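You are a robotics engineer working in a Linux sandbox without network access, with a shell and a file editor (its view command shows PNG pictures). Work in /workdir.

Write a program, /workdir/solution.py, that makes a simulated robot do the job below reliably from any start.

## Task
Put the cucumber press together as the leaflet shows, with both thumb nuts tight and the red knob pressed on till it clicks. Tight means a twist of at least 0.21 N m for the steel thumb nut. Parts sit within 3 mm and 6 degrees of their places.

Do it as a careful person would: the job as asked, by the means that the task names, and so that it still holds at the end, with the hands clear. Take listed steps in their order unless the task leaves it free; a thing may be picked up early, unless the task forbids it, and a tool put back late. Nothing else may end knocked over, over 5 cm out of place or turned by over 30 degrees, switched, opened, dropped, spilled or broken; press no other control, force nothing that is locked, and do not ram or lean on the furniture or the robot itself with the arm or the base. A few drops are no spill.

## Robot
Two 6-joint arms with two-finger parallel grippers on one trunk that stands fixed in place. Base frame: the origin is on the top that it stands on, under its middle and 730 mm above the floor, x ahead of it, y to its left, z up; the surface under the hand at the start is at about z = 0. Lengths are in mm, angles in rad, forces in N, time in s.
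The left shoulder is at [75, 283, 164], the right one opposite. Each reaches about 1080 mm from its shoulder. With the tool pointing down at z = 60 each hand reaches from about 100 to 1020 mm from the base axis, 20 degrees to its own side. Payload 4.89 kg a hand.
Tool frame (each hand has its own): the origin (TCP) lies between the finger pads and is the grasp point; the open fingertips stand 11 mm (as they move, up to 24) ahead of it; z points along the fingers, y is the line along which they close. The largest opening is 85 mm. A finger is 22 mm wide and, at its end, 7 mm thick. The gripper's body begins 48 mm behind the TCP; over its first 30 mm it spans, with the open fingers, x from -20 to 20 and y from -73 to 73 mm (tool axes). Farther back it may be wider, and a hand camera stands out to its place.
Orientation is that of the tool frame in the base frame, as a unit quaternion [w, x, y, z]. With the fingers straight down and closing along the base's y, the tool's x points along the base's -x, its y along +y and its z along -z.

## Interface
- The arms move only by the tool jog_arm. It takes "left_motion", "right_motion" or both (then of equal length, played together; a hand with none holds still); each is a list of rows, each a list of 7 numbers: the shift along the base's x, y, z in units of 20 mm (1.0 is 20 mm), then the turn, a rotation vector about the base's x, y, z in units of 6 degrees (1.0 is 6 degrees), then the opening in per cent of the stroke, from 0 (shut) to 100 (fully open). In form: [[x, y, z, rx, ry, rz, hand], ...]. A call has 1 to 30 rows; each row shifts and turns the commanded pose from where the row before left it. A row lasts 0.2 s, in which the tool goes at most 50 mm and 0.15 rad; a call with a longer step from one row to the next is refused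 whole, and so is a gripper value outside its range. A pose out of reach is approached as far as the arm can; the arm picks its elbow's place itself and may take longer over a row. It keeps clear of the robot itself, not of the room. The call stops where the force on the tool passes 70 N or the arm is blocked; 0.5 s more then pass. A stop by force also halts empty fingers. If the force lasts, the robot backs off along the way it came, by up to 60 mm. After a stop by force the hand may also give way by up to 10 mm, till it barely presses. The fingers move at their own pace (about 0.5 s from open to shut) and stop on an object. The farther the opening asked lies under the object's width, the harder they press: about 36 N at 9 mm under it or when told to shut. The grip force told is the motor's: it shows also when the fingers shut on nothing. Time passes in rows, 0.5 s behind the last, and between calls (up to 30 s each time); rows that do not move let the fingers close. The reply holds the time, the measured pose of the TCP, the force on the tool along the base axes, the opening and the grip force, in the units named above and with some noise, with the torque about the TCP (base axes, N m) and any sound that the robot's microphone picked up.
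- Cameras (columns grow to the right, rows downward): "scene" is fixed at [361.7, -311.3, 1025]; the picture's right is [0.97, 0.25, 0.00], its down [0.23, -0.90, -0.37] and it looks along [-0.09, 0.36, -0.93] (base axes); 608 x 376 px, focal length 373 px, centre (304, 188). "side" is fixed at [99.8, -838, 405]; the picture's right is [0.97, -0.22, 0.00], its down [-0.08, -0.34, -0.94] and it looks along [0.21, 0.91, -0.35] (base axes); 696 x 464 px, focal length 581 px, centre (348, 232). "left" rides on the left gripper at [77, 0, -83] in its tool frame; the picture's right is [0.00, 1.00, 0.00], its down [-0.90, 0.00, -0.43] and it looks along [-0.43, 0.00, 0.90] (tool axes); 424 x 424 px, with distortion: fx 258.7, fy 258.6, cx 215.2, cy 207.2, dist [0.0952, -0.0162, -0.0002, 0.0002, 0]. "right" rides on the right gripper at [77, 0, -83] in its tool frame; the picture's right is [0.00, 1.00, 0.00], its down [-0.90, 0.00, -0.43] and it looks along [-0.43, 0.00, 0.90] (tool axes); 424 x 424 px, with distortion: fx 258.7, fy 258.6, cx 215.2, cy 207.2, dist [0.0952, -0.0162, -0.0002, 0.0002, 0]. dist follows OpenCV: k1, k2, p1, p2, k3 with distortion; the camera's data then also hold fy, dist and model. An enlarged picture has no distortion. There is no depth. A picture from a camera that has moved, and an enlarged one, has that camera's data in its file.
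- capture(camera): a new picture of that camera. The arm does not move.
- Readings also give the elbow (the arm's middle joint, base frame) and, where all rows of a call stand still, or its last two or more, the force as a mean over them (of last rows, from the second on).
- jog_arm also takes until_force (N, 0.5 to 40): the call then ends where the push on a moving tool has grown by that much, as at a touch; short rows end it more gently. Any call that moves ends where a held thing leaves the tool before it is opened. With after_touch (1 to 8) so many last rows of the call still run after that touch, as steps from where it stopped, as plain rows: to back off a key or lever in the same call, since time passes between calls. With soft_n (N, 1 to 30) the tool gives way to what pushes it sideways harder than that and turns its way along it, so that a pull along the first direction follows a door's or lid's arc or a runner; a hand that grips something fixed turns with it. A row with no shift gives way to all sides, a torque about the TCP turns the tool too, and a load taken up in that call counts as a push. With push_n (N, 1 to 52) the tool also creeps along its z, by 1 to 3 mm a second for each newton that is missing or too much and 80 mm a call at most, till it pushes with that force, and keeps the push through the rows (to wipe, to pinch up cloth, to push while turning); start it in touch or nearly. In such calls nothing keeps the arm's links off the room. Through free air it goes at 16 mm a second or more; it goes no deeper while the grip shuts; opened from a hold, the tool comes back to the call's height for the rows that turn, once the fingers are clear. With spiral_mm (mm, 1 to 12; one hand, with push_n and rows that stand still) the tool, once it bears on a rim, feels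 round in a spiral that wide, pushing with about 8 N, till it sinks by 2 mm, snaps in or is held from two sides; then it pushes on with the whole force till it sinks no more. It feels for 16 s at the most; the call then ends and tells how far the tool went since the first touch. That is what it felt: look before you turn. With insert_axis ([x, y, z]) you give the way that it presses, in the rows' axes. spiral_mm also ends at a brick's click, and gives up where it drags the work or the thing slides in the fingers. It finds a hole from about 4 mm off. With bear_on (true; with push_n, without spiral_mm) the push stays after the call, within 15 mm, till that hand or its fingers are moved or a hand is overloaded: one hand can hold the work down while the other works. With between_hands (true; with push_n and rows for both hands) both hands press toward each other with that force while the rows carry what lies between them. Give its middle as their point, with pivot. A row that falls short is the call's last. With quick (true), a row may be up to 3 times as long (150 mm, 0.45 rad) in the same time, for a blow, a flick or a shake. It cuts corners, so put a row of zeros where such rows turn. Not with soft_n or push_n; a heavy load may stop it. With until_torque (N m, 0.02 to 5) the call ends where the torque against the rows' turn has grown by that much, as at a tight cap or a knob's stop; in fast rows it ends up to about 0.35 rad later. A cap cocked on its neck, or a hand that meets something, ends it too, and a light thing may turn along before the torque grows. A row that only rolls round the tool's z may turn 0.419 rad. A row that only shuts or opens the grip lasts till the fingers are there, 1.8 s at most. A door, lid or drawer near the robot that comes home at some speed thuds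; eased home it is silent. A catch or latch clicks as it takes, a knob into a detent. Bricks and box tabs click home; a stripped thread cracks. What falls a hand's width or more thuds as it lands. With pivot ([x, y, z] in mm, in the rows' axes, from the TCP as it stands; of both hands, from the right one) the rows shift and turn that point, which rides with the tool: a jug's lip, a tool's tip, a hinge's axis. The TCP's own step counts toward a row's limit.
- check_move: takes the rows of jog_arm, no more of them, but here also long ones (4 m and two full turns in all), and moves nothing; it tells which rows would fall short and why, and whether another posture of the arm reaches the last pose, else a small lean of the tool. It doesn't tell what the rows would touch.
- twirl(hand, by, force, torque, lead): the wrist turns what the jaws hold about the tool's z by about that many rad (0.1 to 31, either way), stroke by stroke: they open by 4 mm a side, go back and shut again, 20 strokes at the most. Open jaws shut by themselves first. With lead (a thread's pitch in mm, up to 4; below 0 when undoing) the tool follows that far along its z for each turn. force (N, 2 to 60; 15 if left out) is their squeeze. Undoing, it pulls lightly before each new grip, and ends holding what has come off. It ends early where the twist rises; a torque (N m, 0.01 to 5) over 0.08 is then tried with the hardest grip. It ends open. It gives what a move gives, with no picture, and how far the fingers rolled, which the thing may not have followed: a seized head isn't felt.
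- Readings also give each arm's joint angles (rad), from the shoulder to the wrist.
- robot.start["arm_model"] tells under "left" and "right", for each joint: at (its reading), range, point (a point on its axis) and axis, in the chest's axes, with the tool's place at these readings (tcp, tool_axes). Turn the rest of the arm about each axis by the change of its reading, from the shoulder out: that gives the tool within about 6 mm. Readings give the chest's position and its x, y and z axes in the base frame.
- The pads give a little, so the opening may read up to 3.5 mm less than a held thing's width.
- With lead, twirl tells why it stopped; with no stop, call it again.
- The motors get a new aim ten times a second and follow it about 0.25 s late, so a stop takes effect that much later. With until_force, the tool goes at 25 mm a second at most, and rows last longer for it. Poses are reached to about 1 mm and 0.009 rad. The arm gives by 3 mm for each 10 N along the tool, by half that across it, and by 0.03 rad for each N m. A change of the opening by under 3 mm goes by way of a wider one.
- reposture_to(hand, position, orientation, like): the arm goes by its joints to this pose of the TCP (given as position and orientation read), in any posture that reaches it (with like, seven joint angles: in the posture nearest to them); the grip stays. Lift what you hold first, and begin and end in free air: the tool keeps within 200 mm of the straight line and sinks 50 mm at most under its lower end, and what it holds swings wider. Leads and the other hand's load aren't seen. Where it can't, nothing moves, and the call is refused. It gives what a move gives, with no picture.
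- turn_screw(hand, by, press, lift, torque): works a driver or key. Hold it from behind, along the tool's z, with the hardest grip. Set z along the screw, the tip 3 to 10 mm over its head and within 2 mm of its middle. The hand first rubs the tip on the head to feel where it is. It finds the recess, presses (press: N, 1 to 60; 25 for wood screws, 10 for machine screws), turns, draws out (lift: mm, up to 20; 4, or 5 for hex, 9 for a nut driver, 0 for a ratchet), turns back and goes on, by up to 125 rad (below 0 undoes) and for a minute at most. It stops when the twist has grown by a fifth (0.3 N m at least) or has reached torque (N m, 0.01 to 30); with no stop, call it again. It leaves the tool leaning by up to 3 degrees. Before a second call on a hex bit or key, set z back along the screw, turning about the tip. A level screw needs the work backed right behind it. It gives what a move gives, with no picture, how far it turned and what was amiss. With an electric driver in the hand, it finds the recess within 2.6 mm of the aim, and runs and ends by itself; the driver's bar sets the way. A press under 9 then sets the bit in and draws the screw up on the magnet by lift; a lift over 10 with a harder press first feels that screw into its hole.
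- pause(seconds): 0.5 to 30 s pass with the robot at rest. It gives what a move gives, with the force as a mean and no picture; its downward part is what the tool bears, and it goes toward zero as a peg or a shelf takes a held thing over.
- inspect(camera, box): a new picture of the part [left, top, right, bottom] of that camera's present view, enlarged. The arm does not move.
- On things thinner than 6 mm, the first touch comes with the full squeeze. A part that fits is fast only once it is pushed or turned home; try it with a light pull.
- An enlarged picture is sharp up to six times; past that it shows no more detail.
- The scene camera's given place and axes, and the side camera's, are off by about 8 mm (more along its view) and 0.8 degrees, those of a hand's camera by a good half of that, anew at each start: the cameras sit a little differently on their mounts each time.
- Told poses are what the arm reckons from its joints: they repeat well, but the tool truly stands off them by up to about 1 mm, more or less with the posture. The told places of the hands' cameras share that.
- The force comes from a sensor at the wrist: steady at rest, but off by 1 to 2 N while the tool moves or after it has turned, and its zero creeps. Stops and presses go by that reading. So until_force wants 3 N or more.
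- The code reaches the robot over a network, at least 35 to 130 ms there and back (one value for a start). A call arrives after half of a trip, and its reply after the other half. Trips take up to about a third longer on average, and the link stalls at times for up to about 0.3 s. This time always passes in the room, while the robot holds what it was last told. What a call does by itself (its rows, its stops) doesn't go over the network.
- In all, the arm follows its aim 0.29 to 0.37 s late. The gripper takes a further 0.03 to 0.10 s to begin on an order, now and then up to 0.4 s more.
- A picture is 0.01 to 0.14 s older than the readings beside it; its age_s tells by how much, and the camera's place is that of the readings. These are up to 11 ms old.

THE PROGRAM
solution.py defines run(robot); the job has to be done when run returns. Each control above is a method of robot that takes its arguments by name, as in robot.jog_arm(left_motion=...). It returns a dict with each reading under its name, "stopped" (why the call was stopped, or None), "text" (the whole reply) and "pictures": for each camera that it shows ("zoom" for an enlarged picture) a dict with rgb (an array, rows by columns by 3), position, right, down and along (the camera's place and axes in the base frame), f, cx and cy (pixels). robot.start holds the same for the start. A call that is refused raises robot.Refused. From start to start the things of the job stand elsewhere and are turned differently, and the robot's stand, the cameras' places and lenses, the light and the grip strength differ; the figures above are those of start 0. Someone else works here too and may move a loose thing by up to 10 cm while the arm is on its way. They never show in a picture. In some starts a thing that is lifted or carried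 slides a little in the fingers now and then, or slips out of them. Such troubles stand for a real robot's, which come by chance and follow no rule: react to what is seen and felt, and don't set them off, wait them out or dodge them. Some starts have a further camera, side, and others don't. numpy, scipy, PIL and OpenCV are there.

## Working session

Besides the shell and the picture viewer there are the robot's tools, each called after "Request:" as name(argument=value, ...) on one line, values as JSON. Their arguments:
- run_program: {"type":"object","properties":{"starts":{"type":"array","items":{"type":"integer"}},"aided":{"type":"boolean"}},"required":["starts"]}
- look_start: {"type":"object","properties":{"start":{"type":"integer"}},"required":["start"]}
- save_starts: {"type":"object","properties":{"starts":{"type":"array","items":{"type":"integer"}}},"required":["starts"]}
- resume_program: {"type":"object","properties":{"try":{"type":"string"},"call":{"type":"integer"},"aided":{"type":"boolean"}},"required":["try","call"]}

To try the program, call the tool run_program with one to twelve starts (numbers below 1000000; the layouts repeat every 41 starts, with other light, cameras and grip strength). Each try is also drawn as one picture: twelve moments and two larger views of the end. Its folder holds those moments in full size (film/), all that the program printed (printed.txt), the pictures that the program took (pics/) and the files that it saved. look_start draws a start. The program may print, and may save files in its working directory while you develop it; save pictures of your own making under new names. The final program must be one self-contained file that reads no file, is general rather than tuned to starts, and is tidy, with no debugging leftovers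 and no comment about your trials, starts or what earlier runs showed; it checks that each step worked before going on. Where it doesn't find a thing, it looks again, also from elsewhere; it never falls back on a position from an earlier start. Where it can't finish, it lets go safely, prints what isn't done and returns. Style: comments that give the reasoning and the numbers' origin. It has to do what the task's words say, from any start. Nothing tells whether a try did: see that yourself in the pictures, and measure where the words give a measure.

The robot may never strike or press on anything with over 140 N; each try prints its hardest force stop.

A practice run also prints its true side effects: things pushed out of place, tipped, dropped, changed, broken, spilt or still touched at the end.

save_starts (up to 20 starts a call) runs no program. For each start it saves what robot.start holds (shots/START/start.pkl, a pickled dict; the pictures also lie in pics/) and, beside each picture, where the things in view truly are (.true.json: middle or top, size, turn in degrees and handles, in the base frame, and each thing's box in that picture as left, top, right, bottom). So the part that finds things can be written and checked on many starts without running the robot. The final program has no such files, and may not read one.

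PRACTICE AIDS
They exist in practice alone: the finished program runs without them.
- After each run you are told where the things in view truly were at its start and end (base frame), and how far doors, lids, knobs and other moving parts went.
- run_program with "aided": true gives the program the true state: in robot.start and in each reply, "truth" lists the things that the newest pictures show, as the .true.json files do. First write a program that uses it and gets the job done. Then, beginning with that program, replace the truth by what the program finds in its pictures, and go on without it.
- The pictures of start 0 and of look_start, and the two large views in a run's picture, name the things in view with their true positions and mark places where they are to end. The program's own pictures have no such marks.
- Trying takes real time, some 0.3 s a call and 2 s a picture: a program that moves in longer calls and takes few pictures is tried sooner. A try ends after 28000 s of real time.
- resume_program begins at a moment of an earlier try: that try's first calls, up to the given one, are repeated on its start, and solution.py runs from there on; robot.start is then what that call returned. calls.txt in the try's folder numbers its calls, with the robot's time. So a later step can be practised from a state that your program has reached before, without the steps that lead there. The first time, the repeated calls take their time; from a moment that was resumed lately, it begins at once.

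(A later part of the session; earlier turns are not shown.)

```bash
cd /workdir; ls; ls dev dev/src; wc -l dev/src/*.py; ls runs | tail -20
```

```text
dev
pics
runs
shots
solution.py
start0
view
dev:
L
build.py
c1.py
d1.py
d2.py
d3.py
d4.py
d5.py
drop.py
hue.py
lay.py
m.py
mont.py
mounts.pkl
n1.py
n2.py
p2.py
p3.py
p5.py
reg.py
sab.py
show.py
slides.py
src
src_v1
src_v2
src_v3
src_v4
sub.py
summ.py
t1.py
t10.py
t2.py
t3.py
t4.py
t5.py
t6.py
t7.py
t8.py
t9.py
tr.py
u.py
v.py
wrap.py
x0.py

dev/src:
a_head.py
b_parts.py
c_vision.py
d_arm.py
e_job.py
   93 dev/src/a_head.py
  127 dev/src/b_parts.py
  283 dev/src/c_vision.py
  228 dev/src/d_arm.py
  572 dev/src/e_job.py
 1303 total
022_start17
022_start18
022_start20
022_start22
022_start24
022_start25
022_start26
022_start27
022_start28
022_start29
023_start15
023_start17
023_start23
023_start24
023_start25
023_start27
023_start3
023_start6
024_start17
024_start24
```

```bash
cd /workdir; cat dev/src/a_head.py dev/src/b_parts.py
```

```text
"""Assemble the cucumber press."""
from dataclasses import dataclass
from functools import cached_property, partial
from itertools import product
from typing import NamedTuple

import cv2
import numpy as np
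from scipy import ndimage
from scipy.optimize import least_squares
from scipy.spatial.transform import Rotation


# ---------------------------------------------------------------- geometry

def pose(place=(0, 0, 0), turn=(0, 0, 0)):
    """A 4 x 4 pose from a place and a rotation vector."""
    matrix = np.eye(4)
    matrix[:3, :3] = cv2.Rodrigues(np.array(turn, float))[0]
    matrix[:3, 3] = place
    return matrix


def upright(place, yaw=0.0):
    return pose(place, (0, 0, yaw))


def raised(frame, by):
    return pose((0, 0, by)) @ frame


def apply(frame, points):
    return np.asarray(points, float) @ frame[:3, :3].T + frame[:3, 3]


def turn_of(frame):
    return Rotation.from_matrix(frame[:3, :3]).as_rotvec()


def yaw_of(frame):
    """Heading of a frame, told by its y axis (for a tool, the line along which it closes)."""
    return np.arctan2(-frame[0, 1], frame[1, 1])


def tilt_of(frame):
    return np.arccos(np.clip(frame[2, 2], -1, 1))


def blend(start, goal, share):
    """The pose at a share of the straight way from one pose to another."""
    place = start[:3, 3]
    return pose(place + share * (goal[:3, 3] - place), share * turn_of(goal @ inv(start))) @ pose(-place) @ start


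def apart(one, other):
    """The level distance between two poses."""
    return norm((one - other)[:2, 3])


def distinct(frames):
    """The poses without those that repeat an earlier one's place."""
    kept = []
    for frame in frames:
        if all(apart(frame, other) > 20 for other in kept):
            kept.append(frame)
    return kept


def wrap(angle):
    return (angle + np.pi) % (2 * np.pi) - np.pi


def heading(angle):
    return np.stack([np.cos(angle), np.sin(angle), np.zeros_like(angle)], -1)


def angles(count, span=2 * np.pi):
    return np.arange(count) * span / count


def around(frame, *radii):
    """A pose, and six more on each of some level circles round it."""
    return [frame, *(pose(shift) @ frame for radius in radii for shift in radius * heading(angles(6)))]


def grid(xs, ys, zs=(0,)):
    return np.stack(np.meshgrid(xs, ys, zs), -1).reshape(-1, 3).astype(float)


inv = np.linalg.inv
norm = np.linalg.norm


# ------------------------------------------------------------------- parts

# A tint is a set of weights on log R, log G and log B, so that the strength and the colour of
# the light drop out of its steps. Each edge names tints of which one is higher inside than outside.
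STEEL, NOT_STEEL = (-0.65, 0.0, 1.0), (0.65, 0.0, -1.0)
GREEN, RED = (-1.0, 1.0, 0.0), (1.0, -1.0, 0.0)
BRIGHT, DARK = (0.15, 0.2, 0.25), (-0.15, -0.2, -0.25)
YELLOW = (0.0, 1.1, -0.6)


def rings(*circles, x=0.0):
    """Points on level circles, each given as (radius, height)."""
    return np.concatenate([r * heading(angles(48)) + (x, 0, z) for r, z in circles])


def slab(length, width, *heights):
    return grid((-length / 2, length / 2), (-width / 2, width / 2), heights)


def joined(*pieces):
    """A turned shape with steps: convex pieces, each given as the same number of circles."""
    return np.stack([rings(*circles) for circles in pieces])


def middle_of(points):
    return points.reshape(-1, 3).mean(0)


@dataclass(eq=False)
class Part:
    """A part in its own frame: z up from the middle of its foot, x along a bar."""
    name: str
    edges: list                 # each: points whose outline shows in a picture, then its tints
    body: np.ndarray            # points whose convex hull holds the part
    details: tuple = ()         # edges that show only from close by
    falls: tuple = ()           # each: a tilt at which it may rest after a fall, then the edges that show
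    hue: tuple = (0.0, -0.1)    # log R/G and log B/G of its surface
    bar: bool = False           # oblong, so that its heading matters
    rests: tuple = (0,)         # heights at which its foot may lie, the usual one first
    width: float = 0            # where it is gripped
    tips: float = 0             # height of the fingertips over its foot in that grip
    waist: float = 0            # height at which it is gripped when it has fallen over
    seat: float = 0             # height of its foot once it is put on the press
    entry: float = 0            # height of its foot where it first can touch the press
    floor: float = 0            # how low the fingertips may go beside it there

    @property
    def height(self):
        return self.body[:, 2].max()

    @property
    def close_edges(self):
        """Its edges against any ground: before other steel, only the brightness steps."""
        return [(*edge, BRIGHT, DARK) for edge in (*self.edges, *self.details)]

    @cached_property
    def lies(self):
        """The ways it may rest on the table, upright first."""
        return [Lie(self, 0, *self.edges), *(Lie(self, *fall) for fall in self.falls)]


class Lie:
    """A part at rest at some tilt, in a frame that stands upright on the table under its middle."""

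    def __init__(self, part, tilt, *edges):
        turn = pose(turn=(0, tilt, 0))
        origin = (*apply(turn, middle_of(edges[0][0]))[:2], apply(turn, part.body)[:, 2].min())
        self.part, self.tilt = part, tilt
        self.pose = inv(pose(origin)) @ turn    # of the part in that frame
        self.body = apply(self.pose, part.body)
        self.edges = [(apply(self.pose, points), *tints) for points, *tints in edges]
        self.details = () if tilt else part.details
        self.oblong = part.bar or 0 < tilt < np.pi
        self.headings = angles(30, np.pi) if part.bar else angles(36 if self.oblong else 1)


# Sizes are those of the parts as measured in enlarged pictures. The posts stand 120 mm apart on
# a plate 12 mm thick; each has a collar up to 52, a column up to 129 and an M8 stud up to 153.
# The seats follow from stacking the parts on these. Each grip is as deep as the table allows,
# so that a part that slides by some millimetres is still held.
POSTS = (-60.0, 60.0)
STUD_TOP = 153.0
NUT_HOME = 139.0    # the top of the yoke
LEAD = 1.25         # pitch of an M8 thread
SIDE, HEAD = np.pi / 2, np.pi       # the tilts of a part on its side and on its head

PLATE = np.concatenate([slab(169.4, 105, 3, 9), slab(165, 109.2, 3, 9), slab(166, 106, 0.4, 11.6)])
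STUDS = [(rings((3.2, STUD_TOP), x=x), STEEL, BRIGHT, DARK) for x in POSTS]
BASE = Part('base', [(PLATE, STEEL)], PLATE, hue=(-0.3, -0.2), bar=True)

BOWL = rings((26, 0), (28, 2), (28, 25.5)), YELLOW
CUP = Part('juice cup', [BOWL], rings((28, 0), (28, 26)), [(rings((25, 25.5)), DARK)], [(SIDE, BOWL), (HEAD, BOWL)],
           hue=(0.25, -1.0), width=56, tips=7, waist=14, seat=12, entry=18, floor=20)

SHELF = Part('shelf', [(slab(152, 56, 6), STEEL), (rings((18.5, 6)), NOT_STEEL, DARK),
                       *[(rings((7.75, 6), x=x), NOT_STEEL, DARK) for x in POSTS]], slab(152, 56, 0, 6),
             bar=True, rests=(12, 0), width=56, tips=-7, seat=52, entry=STUD_TOP, floor=47)

RIM, SIEVE = (rings((29, 16), (29, 26)), STEEL), (rings((24, 32)), STEEL)
FUNNEL = joined([(6, 0), (18, 11), (18, 32)], [(29, 16), (29, 21), (29, 26)]), STEEL, BRIGHT
STRAINER = Part('strainer', [RIM, SIEVE], rings((6, 0), (29, 16), (29, 26), (24, 32)), (),
                [(np.arctan2(16, 23), RIM, SIEVE), (SIDE, FUNNEL), (HEAD, RIM)],
                width=58, tips=14, waist=21, seat=42, entry=58, floor=59)

TUBE = rings((29, 0), (29, 60))
BARREL = Part('barrel', [(rings((28.7, 60)), STEEL), (rings((26, 58.5)), DARK)], TUBE, (),
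              [(SIDE, (TUBE, STEEL, BRIGHT))], width=58, tips=30, waist=30, seat=68, entry=74)

PIN = [(rings(*circles), STEEL, BRIGHT, DARK) for circles in ([(3.2, 94)], [(3.2, 94), (4.8, 92)], [(7, 81)])]
STAMP = joined([(23.5, 0), (25.5, 2), (25.5, 13.5)], [(6.5, 12), (6.5, 45), (6.5, 82)]), STEEL, BRIGHT
PLUNGER = Part('plunger', [(rings((25.5, 2), (25.4, 12.5)), STEEL)], rings((25.5, 0), (25.5, 14), (5, 94)), PIN,
               [(np.arctan2(80, -20), STAMP)], width=14, tips=57, waist=45, seat=74, entry=128, floor=129)

YOKE = Part('yoke', [(slab(152, 34, 0, 10), GREEN)], slab(152, 34, 0, 10),
            [(rings((radius, 10), x=x), RED) for x, radius in ((-60, 4.75), (0, 7.6), (60, 4.75))],
            hue=(-0.3, -0.2), bar=True, rests=(12, 0), width=34, tips=-3, seat=129, entry=168, floor=129)

KNURL = joined([(10, 0), (10, 6)], [(14.5, 5), (14.5, 16)]), STEEL, BRIGHT, DARK
NUT = Part('thumb nut', [(rings((13.7, 16)), STEEL), (rings((4.3, 16)), DARK)], rings((10, 0), (15, 5), (15, 16)), (),
           [(SIDE, KNURL), (HEAD, (rings((13.7, 5)), STEEL), (rings((4.5, 0.5)), DARK))],
           width=30, tips=3, waist=10, seat=147, entry=STUD_TOP)

DOME = rings((11, 0), (21, 6), (21, 18), (17.5, 23), (8.5, 26)), RED
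KNOB = Part('knob', [DOME], DOME[0], (), [(SIDE, DOME), (HEAD, DOME, (rings((5.5, 0.5)), DARK))],
            hue=(1.05, -0.1), width=42, tips=3, waist=13, seat=157, entry=168)
```

```bash
cd /workdir; cat dev/src/c_vision.py
```

```text
# ------------------------------------------------------------------ vision

class Camera:
    """A hand camera; `mount` leads from the place it is told to have to its true one."""

    def __init__(self):
        self.mount = np.eye(4)

    def calibrate(self, sights, mark):
        """Choose the mount with which the lines of sight to a mark all meet at the mark's height.

        `sights` are pairs of a view and the mark's pixel in it. Returns by how far each still misses.
        """
        def misses(values):
            mount, place = pose(values[:3], values[3:6] / 500), mark + (*values[6:], 0)
            return np.array([(view.project(place, mount) - pixel) / view.scale(mark) for view, pixel in sights])

        # A mount is off by some 5 mm and 0.01 rad, a line of sight by 0.3 mm.
        values = least_squares(lambda values: np.append(misses(values) / 0.3, values[:6] / 5),
                               np.zeros(8), loss='soft_l1', f_scale=2).x
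        self.mount = pose(values[:3], values[3:6] / 500)
        return norm(misses(values), axis=1)


class View:
    """An enlarged (hence undistorted) picture with its camera's pose."""

    def __init__(self, picture, camera):
        self.camera = camera
        self.told = pose(picture['position'])
        self.told[:3, :3] = np.transpose([picture[axis] for axis in ('right', 'down', 'along')])
        self.focal = picture['f']
        self.centre = np.array([picture['cx'], picture['cy']])
        # The 12 grey levels added keep the grain of dark areas from growing in the logarithm.
        self.log = np.log(np.asarray(picture['rgb'], np.float32) + 12)
        self.clear = np.zeros(self.log.shape[:2], np.uint8)
        self.clear[3:-3, 3:-3] = 1
        self.cache = {}

    @property
    def eye(self):
        return self.told @ self.camera.mount

    def project(self, points, mount=None):
        """Pixels of points in the base frame."""
        eye = self.eye if mount is None else self.told @ mount
        local = (points - eye[:3, 3]) @ eye[:3, :3]
        return self.centre + self.focal * local[..., :2] / np.maximum(local[..., 2:], 1)

    def scale(self, point):
        """Pixels to the millimetre at a point."""
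        return self.focal / max((point - self.eye[:3, 3]) @ self.eye[:3, 2], 1)

    def hide(self, points):
        """Mark what lies behind the convex hull of `points` as not seen."""
        hull = cv2.convexHull(np.int32(np.clip(self.project(points), -9999, 9999)))
        cv2.fillConvexPoly(self.clear, hull, 0)

    def shows(self, points):
        return sample(self.clear, self.project(points)) > 0

    def clutter(self):
        """Mask of all that is not bare table: it has another hue than the wood, or sharp edges."""
        if 'clutter' not in self.cache:
            soft = cv2.GaussianBlur(self.log, (0, 0), 1.5)
            hue = soft[..., ::2] - soft[..., 1:2]
            brown = hue[(hue[..., 0] > 0.08) & (hue[..., 1] < -0.2)]
            wood = np.median(brown, 0) if len(brown) else (0.25, -0.4)
            mask = (norm(hue - wood, axis=2) > 0.2) | (norm(self.slope(BRIGHT, 1.0), axis=2) > 0.15)
            self.cache['clutter'] = cv2.morphologyEx(np.uint8(mask), cv2.MORPH_CLOSE, np.ones((7, 7)))
        return self.cache['clutter']

    def slope(self, tint, blur):
        """Gradient of a tint, scaled so that a sharp edge reads as the height of its step."""
        if (tint, blur) not in self.cache:
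            image = cv2.GaussianBlur(self.log @ np.float32(tint), (0, 0), blur)
            self.cache[tint, blur] = np.dstack(np.gradient(image)[::-1]) * np.float32(2.5 * np.hypot(blur, 1))
        return self.cache[tint, blur]

    def outline(self, points, count):
        """Evenly spread points on the outline of a convex shape or of joined ones, and its inward normals there."""
        if points.ndim > 2:
            spread, normals = map(np.array, zip(*(self.outline(piece, count) for piece in points)))
            pixels = self.project(spread)
            covered = (((pixels[:, :, None, None] - pixels) * normals).sum(-1) > 0.5).all(-1).any(-1)
            return spread[~covered], normals[~covered]
        pixels = self.project(points)
        hull = cv2.convexHull(np.float32(pixels), returnPoints=False)[:, 0]
        hull = np.append(hull, hull[0])
        sides = np.diff(pixels[hull], axis=0)
        lengths = norm(sides, axis=1) + 1e-9
        ends = np.cumsum(lengths)
        along = (np.arange(count) + 0.5) / count * ends[-1]
        side = np.searchsorted(ends, along)
        rest = ((ends[side] - along) / lengths[side])[:, None]
        spread = rest * points[hull[side]] + (1 - rest) * points[hull[side + 1]]
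        return spread, sides[side, ::-1] * (-1, 1) / lengths[side, None]


def sample(image, pixels):
    table = np.float32(pixels).reshape(-1, pixels.shape[-2], 2)
    return cv2.remap(image, table, None, cv2.INTER_LINEAR).reshape(pixels.shape[:-1] + image.shape[2:])


def occupied(views, points, unseen=True):
    """Whether something may stand at each point: no picture shows bare table behind it or under it."""
    bare, seen = False, False
    for view in views:
        for spots in (points, points * (1, 1, 0)):
            bare = bare | (view.shows(spots) & (sample(view.clutter(), view.project(spots)) == 0))
        seen = seen | view.shows(points * (1, 1, 0))
    return ~bare & (seen | unseen)


class Trace:
    """A model outline, `inset` mm inward, and the edge found for it in one picture, up to `reach` mm to either side."""

    def __init__(self, view, points, tints, reach, inset=0.0):
        self.view, self.scale = view, view.scale(middle_of(points))
        self.points, self.normals = view.outline(points, 64)
        pixels = view.project(self.points) + inset * self.scale * self.normals
        steps = np.linspace(-1, 1, 41) * max(reach * self.scale, 2.5)
        across = pixels[:, None] + steps[:, None] * self.normals[:, None]
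        rise = np.max([(sample(view.slope(tint, 1.0), across) * self.normals[:, None]).sum(-1)
                       for tint in tints], 0)
        peaks = rise[:, 1:-1] * (rise[:, 1:-1] >= rise[:, :-2]) * (rise[:, 1:-1] > rise[:, 2:])
        best = (peaks * (1 - 0.5 * (steps[1:-1] / steps[-1]) ** 2)).argmax(1)
        each = np.arange(len(best))
        before, top, after = (rise[each, best + k] for k in range(3))
        between = np.clip((after - before) / (4 * top - 2 * (before + after) + 1e-9), -1, 1)
        self.found = pixels + (steps[best + 1] + between * (steps[1] - steps[0]))[:, None] * self.normals
        self.shown = view.shows(self.points)
        # Wood grain makes steps of up to 0.05, a part's edge mostly over 0.15.
        self.weight = np.clip((peaks[each, best] - 0.05) / 0.1, 0, 1) * self.shown
        # The models are good to 0.3 mm, a found edge to 0.6 px.
        self.noise = max(0.3 * self.scale, 0.6)

    def misfit(self, inset, motion=np.eye(4)):
        pixels = self.view.project(apply(motion, self.points))
        return (((pixels - self.found) * self.normals).sum(1) + inset * self.scale) / self.noise


def support(views, edges, frame, insets):
    """The share of a model's visible edges that the pictures bear out."""
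    seen = shown = 0
    for view in views:
        for (points, *tints), inset in zip(edges, insets):
            trace = Trace(view, apply(frame, points), tints, 1.0, inset)
            seen += (trace.weight * (abs(trace.misfit(inset)) < 2.5)).sum()
            shown += trace.shown.sum()
    return seen / max(shown, 24 * len(edges))


def fit(views, edges, guess, freedom, reaches=(6, 3, 1.5, 1.5)):
    """Move a model from `guess` until its edges lie on those in the pictures.

    `freedom` tells by how much the guess may be off, along and about its own axes. A chamfer
    looks like either of its faces as the light falls, so each edge may also lie some 0.3 mm
    farther in or out all round. Returns the pose and its support.
    """
    freedom = np.append(freedom, [0.3] * len(edges))
    basis = np.diag(freedom)[freedom > 0]
    values, unit = np.zeros(len(basis)), np.eye(len(basis))

    def unpack(values):
        shift, turn, insets = np.split(values @ basis, (3, 6))
        return guess @ pose(shift, turn), insets

    def misfits(values):
        moved, insets = unpack(values)
        motion = moved @ inv(frame)
        return np.concatenate([trace.misfit(insets[index], motion) for index, trace in traces])

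    frame, insets = unpack(values)
    for reach in reaches:
        traces = [(index, Trace(view, apply(frame, points), tints, reach, insets[index]))
                  for view in views for index, (points, *tints) in enumerate(edges)]
        weights = np.concatenate([trace.weight for _, trace in traces])
        for softness in np.array([3, 1.5, 0.8, 0.8]) * reach:
            now = misfits(values)
            slopes = np.array([misfits(values + 1e-3 * nudge) - now for nudge in unit]) / 1e-3
            weighted = slopes * weights / (1 + (now / softness) ** 2) ** 2
            # Neighbouring edge points err alike, so ten of them count as one against the guess.
            values = values - np.linalg.solve(weighted @ slopes.T + 10 * unit, weighted @ now + 10 * values)
        frame, insets = unpack(values)
    return frame, support(views, edges, frame, insets)


def best_fit(views, edges, guesses, freedom):
    """Fit from several guesses. The first is the likeliest, so another has to do clearly better."""
    fits = [fit(views, edges, guess, freedom, (2, 1.2, 0.8)) for guess in guesses]
    best = max(fits, key=lambda result: result[1])
    return best if best[1] > fits[0][1] + 0.05 else fits[0]


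def spot(view, lie):
    """Rough poses at which a picture may show a part that lies so on the table."""
    tile, step = 60, 4
    shifts = grid(*[np.arange(-tile / 2, tile / 2, step)] * 2)
    tiles = grid(np.arange(-60, 661, tile), np.arange(-630, 631, tile), lie.part.rests[:1])
    middle = middle_of(lie.edges[0][0])
    taken = sample(view.clutter() * view.clear, view.project(tiles[:, None] + shifts + middle)).any(1)
    blur = round(2.0 * view.focal / view.eye[2, 3], 1)
    edges = []
    for points, tint, *_ in lie.edges[:2]:
        slope = view.slope(tint, blur)
        edges.append((points, slope / (norm(slope, axis=2, keepdims=True) + 0.08) * view.clear[..., None]))
    hits = []
    for place in tiles[taken]:
        frames = [upright(place, yaw) for yaw in lie.headings]
        scores = np.zeros((len(frames), len(shifts)))
        for score, frame in zip(scores, frames):
            for points, ways in edges:
                points, normals = view.outline(apply(frame, points), 24)
                score += (sample(ways, view.project(points + shifts[:, None])) * normals).sum((1, 2))
        turn, shift = np.unravel_index(scores.argmax(), scores.shape)
        hits.append((scores.max(), pose(shifts[shift]) @ frames[turn]))
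    return [frame for _, frame in sorted(hits, key=lambda hit: -hit[0])[:4]]


def coloured(view, lie, frame):
    """Whether the picture has the part's hue inside its outline."""
    rim = view.outline(apply(frame, lie.edges[0][0]), 40)[0]
    inside = np.concatenate([rim.mean(0) + size * (rim - rim.mean(0)) for size in (0.7, 0.9)])
    colour = sample(view.log, view.project(inside))
    # A colour cast shifts a hue by up to 0.25, and glare may wash a strong one out by half or more.
    off = norm(colour[:, ::2] - colour[:, 1:2] - lie.part.hue, axis=1)
    return np.mean(off < max(0.35, 0.55 * norm(lie.part.hue))) > 0.25


def search(views, part):
    """Poses at which the pictures show a part upright on the table, the clearest first."""
    found, lie, turn = [], part.lies[0], 0.2 * part.bar
    for view in views:
        for rough in spot(view, lie):
            frame, _ = fit([view], part.edges, rough, (10, 10, 6, 0, 0, turn), (6, 3, 1.5))
            # From one place the height is vague: move along the line of sight to the nearest that can be.
            sight = apply(frame, middle_of(part.edges[0][0])) - view.eye[:3, 3]
            rise = min(np.subtract(part.rests, frame[2, 3]), key=abs)
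            frame = pose(sight * rise / sight[2]) @ frame
            frame, share = fit([view], part.edges, frame, (10, 10, 0, 0, 0, turn), (2, 1.5))
            share *= view.shows(view.outline(apply(frame, part.edges[0][0]), 40)[0]).mean()
            if share > 0.4 and coloured(view, lie, frame):
                found.append((share, frame))
    # A real thing shows at the same place from everywhere; a drawing on the leaflet does not.
    scores = [share + 0.1 * min(sum(apart(frame, other) < 20 for _, other in found), 2) for share, frame in found]
    return distinct(found[index][1] for index in np.argsort(scores)[::-1])


def newcomers(views, earlier):
    """Places where the earlier pictures showed bare table and these show a thing, whatever its shape."""
    xs, ys = np.arange(-40, 640, 3), np.arange(-560, 530, 3)
    table = grid(xs, ys, (10,)).reshape(len(ys), len(xs), 3)
    new = ndimage.binary_fill_holes(occupied(views, table, False) & ~occupied(earlier, table, False))
    labels, count = ndimage.label(ndimage.binary_opening(new, np.ones((3, 3))))
    # A nut on its side, the smallest case, covers some 40 of these 3 mm cells.
    patches = [table[labels == label] for label in range(1, count + 1)]
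    return [upright(patch.mean(0) * (1, 1, 0)) for patch in patches if len(patch) > 20]


def recognise(views, lies, near):
    """Which of these ways a part lies and where, from a picture from above and one from aside; else None."""
    found = []
    for lie in lies:
        edges, turn = [*lie.edges, *lie.details], 0.2 * lie.oblong
        roughs = [rough for rough in spot(views[0], lie) if apart(rough, near) < 50][:2]
        if lie.oblong and lie.tilt:
            # At first sight, one end of a fallen part is much like the other.
            roughs += [rough @ upright((0, 0, 0), np.pi) for rough in roughs]
        # It rests level or, what is less likely, leans on something or lies on the 12 mm plate.
        trials = [(0, rest, (10, 10, 1, 0, 0, turn)) for rest in lie.part.rests]
        trials += [(0.12, height, (10, 10, 10, 0.3, 0.3, turn)) for height in (5, 13)]
        for rough, (doubt, height, freedom) in product(roughs, trials):
            frame, _ = fit(views, lie.edges, raised(rough, height - rough[2, 3]), freedom, (6, 3))
            frame, share = fit(views, edges, frame, freedom, (4, 2, 1.5))
            # Steel on its side mirrors the table, so that half of its outline may be missing.
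            if (share > (0.45 if lie.oblong and lie.tilt else 0.58) and coloured(views[0], lie, frame)
                    and -3 < apply(frame, lie.body)[:, 2].min() < 17):
                # A second edge speaks for a lie if it shows, and against it if it does not.
                found.append(((share - 0.5) * min(len(edges), 2) - doubt, lie, frame))
    return max(found, key=lambda result: result[0])[1:] if found else None
```

```bash
cd /workdir; cat dev/src/d_arm.py
```

```text
# -------------------------------------------------------------------- arms

DOWN = np.diag([-1.0, 1.0, -1.0, 1.0])      # the tool pointing down at heading 0
LENS = np.array([[0, -0.903, -0.43, 77], [1, 0, 0, 0], [0, -0.43, 0.903, -83], [0, 0, 0, 1]])   # in the tool frame
CRUISE = 225.0      # a TCP height at which the fingers clear the finished press, 183 mm high
ALOFT = 295.0       # one at which they clear the leaflet too, 265 mm high
ELBOW_ROOM = 490.0  # the y up to which an elbow keeps off the wall on the left


class Setback(Exception):
    """A step did not go as meant."""


def fingertip(width):
    """How far the fingertips stand ahead of the TCP: they swing on links 57.5 mm long."""
    return np.sqrt(57.5 ** 2 - (width / 2 - 5.5) ** 2) - 33


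def finger(width, side, margin=0.0):
    """Points that outline a finger and its links, in the tool frame."""
    tip, half = fingertip(width), width / 2
    levels = ((11, half + 7, tip), (11, half + 14, tip - 10), (14, half + 20, tip - 37), (20, 73, -48))
    return np.concatenate([grid((-x - margin, 0, x + margin), (side * half, side * (y + margin)), (z,))
                           for x, y, z in levels])


def hand(width, margin):
    """Points on the fingers, the camera, the plug opposite it, the gripper's body and the wrist."""
    ys = (-12 - margin, 12 + margin)
    body = [(38 + margin, z) for z in (-100, -125, -150)] + [(55 + margin, z) for z in (-190, -240, -290)]
    return np.concatenate([finger(width, -1, margin), finger(width, 1, margin), rings(*body)[::4],
                           grid((62, 80, 95 + margin), ys, (-80, -115)), grid((-55 - margin,), ys, (-86, -125))])


def line(start, goal, step):
    """Poses along a straight way, at most `step` mm and just under a row's 0.15 rad apart."""
    count = int(max(norm((goal - start)[:3, 3]) / step, norm(turn_of(goal @ inv(start))) / 0.145)) + 1
    return [blend(start, goal, share) for share in np.arange(1, count + 1) / count]


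def helix(start, by, sink=0.0):
    """Poses along a roll about the tool's axis, at most 0.4 rad apart; a positive roll tightens."""
    shares = np.linspace(0, 1, int(abs(by) / 0.4) + 2)[1:]
    return [start @ upright((0, 0, share * sink), share * by) for share in shares]


class Posture(NamedTuple):
    wrist: np.ndarray   # level offset of the wrist from the shoulder
    swing: float        # heading of the arm's plane
    span: float         # from the shoulder to the forearm's end
    leftmost: float     # y of the elbow or of the forearm's end
    lowest: float       # z of the forearm's end


class Arm:
    def __init__(self, robot, name, readings):
        self.robot, self.name, self.readings = robot, name, readings
        self.side = 1 if name == 'left' else -1
        self.shoulder = np.add(robot.start['arm_model'][name]['point'][0], robot.start['chest position'])
        self.camera = Camera()
        self.outmost = np.pi    # how far it may swing out to its own side
        self.aim = self.tool    # the commanded pose, from which rows count
        self.opening = 85.0     # of the fingers while they are empty
        self.clicked = False    # whether a click has been heard since this was last reset
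        self.part = None        # what it holds
        self.grip = None        # that part's pose in the tool frame

    def call(self, control, **arguments):
        try:
            reply = getattr(self.robot, control)(**arguments)
        except self.robot.Refused as refusal:
            raise Setback(f'the robot refused a call ({refusal})') from refusal
        self.readings.update(reply)
        self.clicked |= any(sound in reply['text'].partition('heard')[2] for sound in ('snap', 'click'))
        return reply

    def read(self, what):
        return np.array(self.readings[f'{self.name}_{what}'])

    @property
    def tool(self):
        return pose(self.read('position'), Rotation.from_quat(np.roll(self.read('orientation'), -1)).as_rotvec())

    def posture(self, tool):
        """How the arm stands for a pose. Its links are 425 and 392 mm long; its wrist, 242 mm behind
        the TCP, is set off by 134 mm to the side and by 100 mm across the tool."""
        wrist = apply(tool, (0, 0, -242)) - self.shoulder
        swing = np.arctan2(wrist[1], wrist[0]) + self.side * np.arcsin(134 / max(norm(wrist[:2]), 134))
        lean = np.arctan2(tool[:3, 2] @ heading(swing), -tool[2, 2])
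        out, up = wrist @ heading(swing) - 100 * np.cos(lean), wrist[2] - 100 * np.sin(lean)
        span = np.hypot(out, up)
        rise = np.arctan2(up, out) + np.arccos(min((425 ** 2 + span ** 2 - 392 ** 2) / (850 * span), 1))
        leftmost = self.shoulder[1] + max(425 * np.cos(rise) * np.sin(swing), out * np.sin(swing))
        return Posture(wrist * (1, 1, 0), swing, span, leftmost, self.shoulder[2] + up)

    def strain(self, tool):
        """How awkward a pose is: under 1 it is easy, from 100 on it is ruled out."""
        wrist, swing, span, leftmost, lowest = self.posture(tool)
        near, roll = norm(wrist), abs(wrap(yaw_of(tool) - swing))
        # Stretched, folded up, rolled to the wrist's stop at 3.05 rad, or sweeping over the things.
        if span > 808 or near < 215 or roll > 2.9 or lowest < 130 or self.side * swing > self.outmost + 0.01:
            return 100.0
        # The cost grows toward those limits. The right arm has no wall beside it, so it wins a tie.
        return (max(span - 770, 0) / 20 + max(270 - near, 0) / 20 + max(roll - 2.5, 0) + 0.03 * roll
                + max(170 - lowest, 0) / 20 + max(leftmost - ELBOW_ROOM, 0) / 4 + 0.2 * (self.side > 0))

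    def rows(self, frames):
        rows, last = [], self.aim
        for frame in frames:
            shift, turn = (frame - last)[:3, 3] / 20, np.degrees(turn_of(frame @ inv(last))) / 6
            rows.append([*shift.tolist(), *turn.tolist(), 0 if self.part else self.opening / 0.85])
            last = frame
        return rows

    def can_follow(self, frames):
        sparse = frames[::-(len(frames) // 30 + 1)][::-1]
        return 'fall short' not in self.call('check_move', **{self.name + '_motion': self.rows(sparse)})['text']

    def follow(self, frames, **options):
        """Pass through the poses, a row for each. False if the arm was stopped on the way."""
        for first in range(0, len(frames), 30):
            start, chunk = self.aim, frames[first:first + 30]
            reply = self.call('jog_arm', **{self.name + '_motion': self.rows(chunk)}, **options)
            self.aim = chunk[-1]
            if "row's line" in reply['text']:
                # A touch leaves the command on its line, as far along as the tool got.
                way = (self.aim - start)[:3, 3]
                self.aim = blend(start, self.aim, np.clip((self.tool - start)[:3, 3] @ way / (way @ way + 1e-6), 0, 1))
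            elif reply['stopped'] or 'out of reach' in reply['text']:
                self.aim = self.tool
            if self.part and self.read('width') < self.part.width / 2:
                name, self.part = self.part.name, None
                raise Setback(f'the {name} slipped out of the hand')
            if reply['stopped']:
                return False
        return True

    def move(self, goal, step=25, **options):
        return self.follow(line(self.aim, goal, step), **options)

    def open_to(self, width):
        self.opening = float(np.clip(width, 0, 85))
        self.call('jog_arm', **{self.name + '_motion': [[0] * 6 + [self.opening / 0.85]]})

    def mind(self, places):
        """Keep the shoulder off tall things. Its housing juts 210 mm inward, 62 mm to either side at their height."""
        offsets = [(place - self.shoulder)[:2] for place in places]
        self.outmost = min([np.arctan2(self.side * y, x) + np.arccos(62 / max(np.hypot(x, y), 62))
                            for x, y in offsets if np.hypot(x, y) < 220], default=np.pi)

    def within_reach(self, tool):
        """The pose, drawn toward the shoulder, away from it or round it as far as the arm needs."""
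        for _ in range(4):
            out, swing, span, leftmost, _ = self.posture(tool)
            # A hand that comes close to its shoulder sends the elbow back, toward the wall.
            cramped = max(250 - norm(out), 1.3 * (leftmost - ELBOW_ROOM) * (swing < 0), 0)
            turn = upright((0, 0, 0), self.side * min(self.outmost - self.side * swing, 0))
            tool = pose(apply(turn, out) * (1 + (cramped - max(span - 800, 0)) / norm(out)) - out) @ tool
        return tool

    def route(self, goal, height, via=()):
        """Up to `height`, across and down to the goal, without the wrist passing its stop."""
        ends = [self.within_reach(raised(end, max(height - end[2, 3], 0))) for end in (self.aim, goal)]
        rolls = [wrap(yaw_of(end) - self.posture(end).swing) for end in ends]
        leans = [turn_of(upright((0, 0, 0), -yaw_of(end)) @ end @ DOWN) for end in ends]
        corners = np.array([ends[0][:3, 3], *via, ends[1][:3, 3]])
        across = []
        for share in np.linspace(0, 1, 201):
            place = [np.interp(share, np.linspace(0, 1, len(corners)), axis) for axis in corners.T]
            lean = pose(turn=leans[0] + share * (leans[1] - leans[0])) @ DOWN
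            frame = upright(place, yaw_of(across[-1] if across else ends[0])) @ lean
            yaw = self.posture(self.within_reach(frame)).swing + rolls[0] + share * (rolls[1] - rolls[0])
            across.append(self.within_reach(upright(place, yaw) @ lean))
        pace = 30 if self.part else 40
        frames = line(self.aim, ends[0], pace)
        for frame in across:
            if norm((frame - frames[-1])[:3, 3]) > pace - 5 or norm(turn_of(frame @ inv(frames[-1]))) > 0.11:
                frames += line(frames[-1], frame, 45)
        return frames + line(frames[-1], ends[1], pace) + line(ends[1], goal, pace)

    def way(self, goal, height):
        """A route to a pose that the arm can follow, straight or by the middle of the table; else None."""
        middle = (400, (self.aim[1, 3] + goal[1, 3]) / 4, max(height, min(self.aim[2, 3], goal[2, 3])))
        return next(filter(self.can_follow, (self.route(goal, height, via) for via in ([], [middle]))), None)

    def travel(self, goal, height=CRUISE):
        """Go to a pose over the top of everything. False, with nothing moved, if there is no way."""
        frames = self.way(goal, height)
        if not frames:
            return False
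        # A row at rest lets the arm settle, so that a picture agrees with the readings.
        if not self.follow(frames + [goal]):
            raise Setback(f'the {self.name} arm met something on its way')
        # Stops leave the command a little off where it is thought to be. The readings show
        # that, but they also wander by half a millimetre, so they count only in part.
        self.aim = blend(goal, self.tool, 0.4)
        return True

    def park(self):
        """Up high and turned inward, where neither it nor its shoulder is in the other arm's way."""
        goal = upright(self.shoulder + (60, -290 * self.side, 530), -self.side) @ DOWN
        if norm((goal - self.tool)[:3, 3]) > 20 and not self.travel(goal, ALOFT):
            raise Setback(f'the {self.name} arm cannot get out of the way')

    def picture(self, box, held=False):
        """An enlarged picture, without the fingers; without the held part too, unless it is of that."""
        reply = self.call('inspect', camera=self.name, box=[int(side) for side in box])
        view = View(reply['pictures']['zoom'], self.camera)
        for side in (-1, 1):
            view.hide(apply(self.tool, finger(self.read('width'), side)))
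        if self.part and not held:
            view.hide(apply(self.tool @ self.grip, self.part.body))
        return view

    def pixels(self, tool, points):
        """Where points show in the camera's whole picture, to a few pixels."""
        local = apply(inv(tool @ LENS @ self.camera.mount), points)
        flat = local[:, :2] / np.maximum(local[:, 2:], 1)
        return (215, 207) + 259 * flat * (1 + 0.08 * np.minimum((flat ** 2).sum(1, keepdims=True), 2))

    def close_up(self, points, held=False):
        """An enlarged picture of these points."""
        pixels = np.clip(self.pixels(self.tool, points), 0, 424)
        half = np.clip(np.ptp(pixels, axis=0).max() / 2 + 18, 36, 212)
        middle = np.clip((pixels.min(0) + pixels.max(0)) / 2, half, 424 - half)
        return self.picture([*(middle - half), *(middle + half)], held)
```

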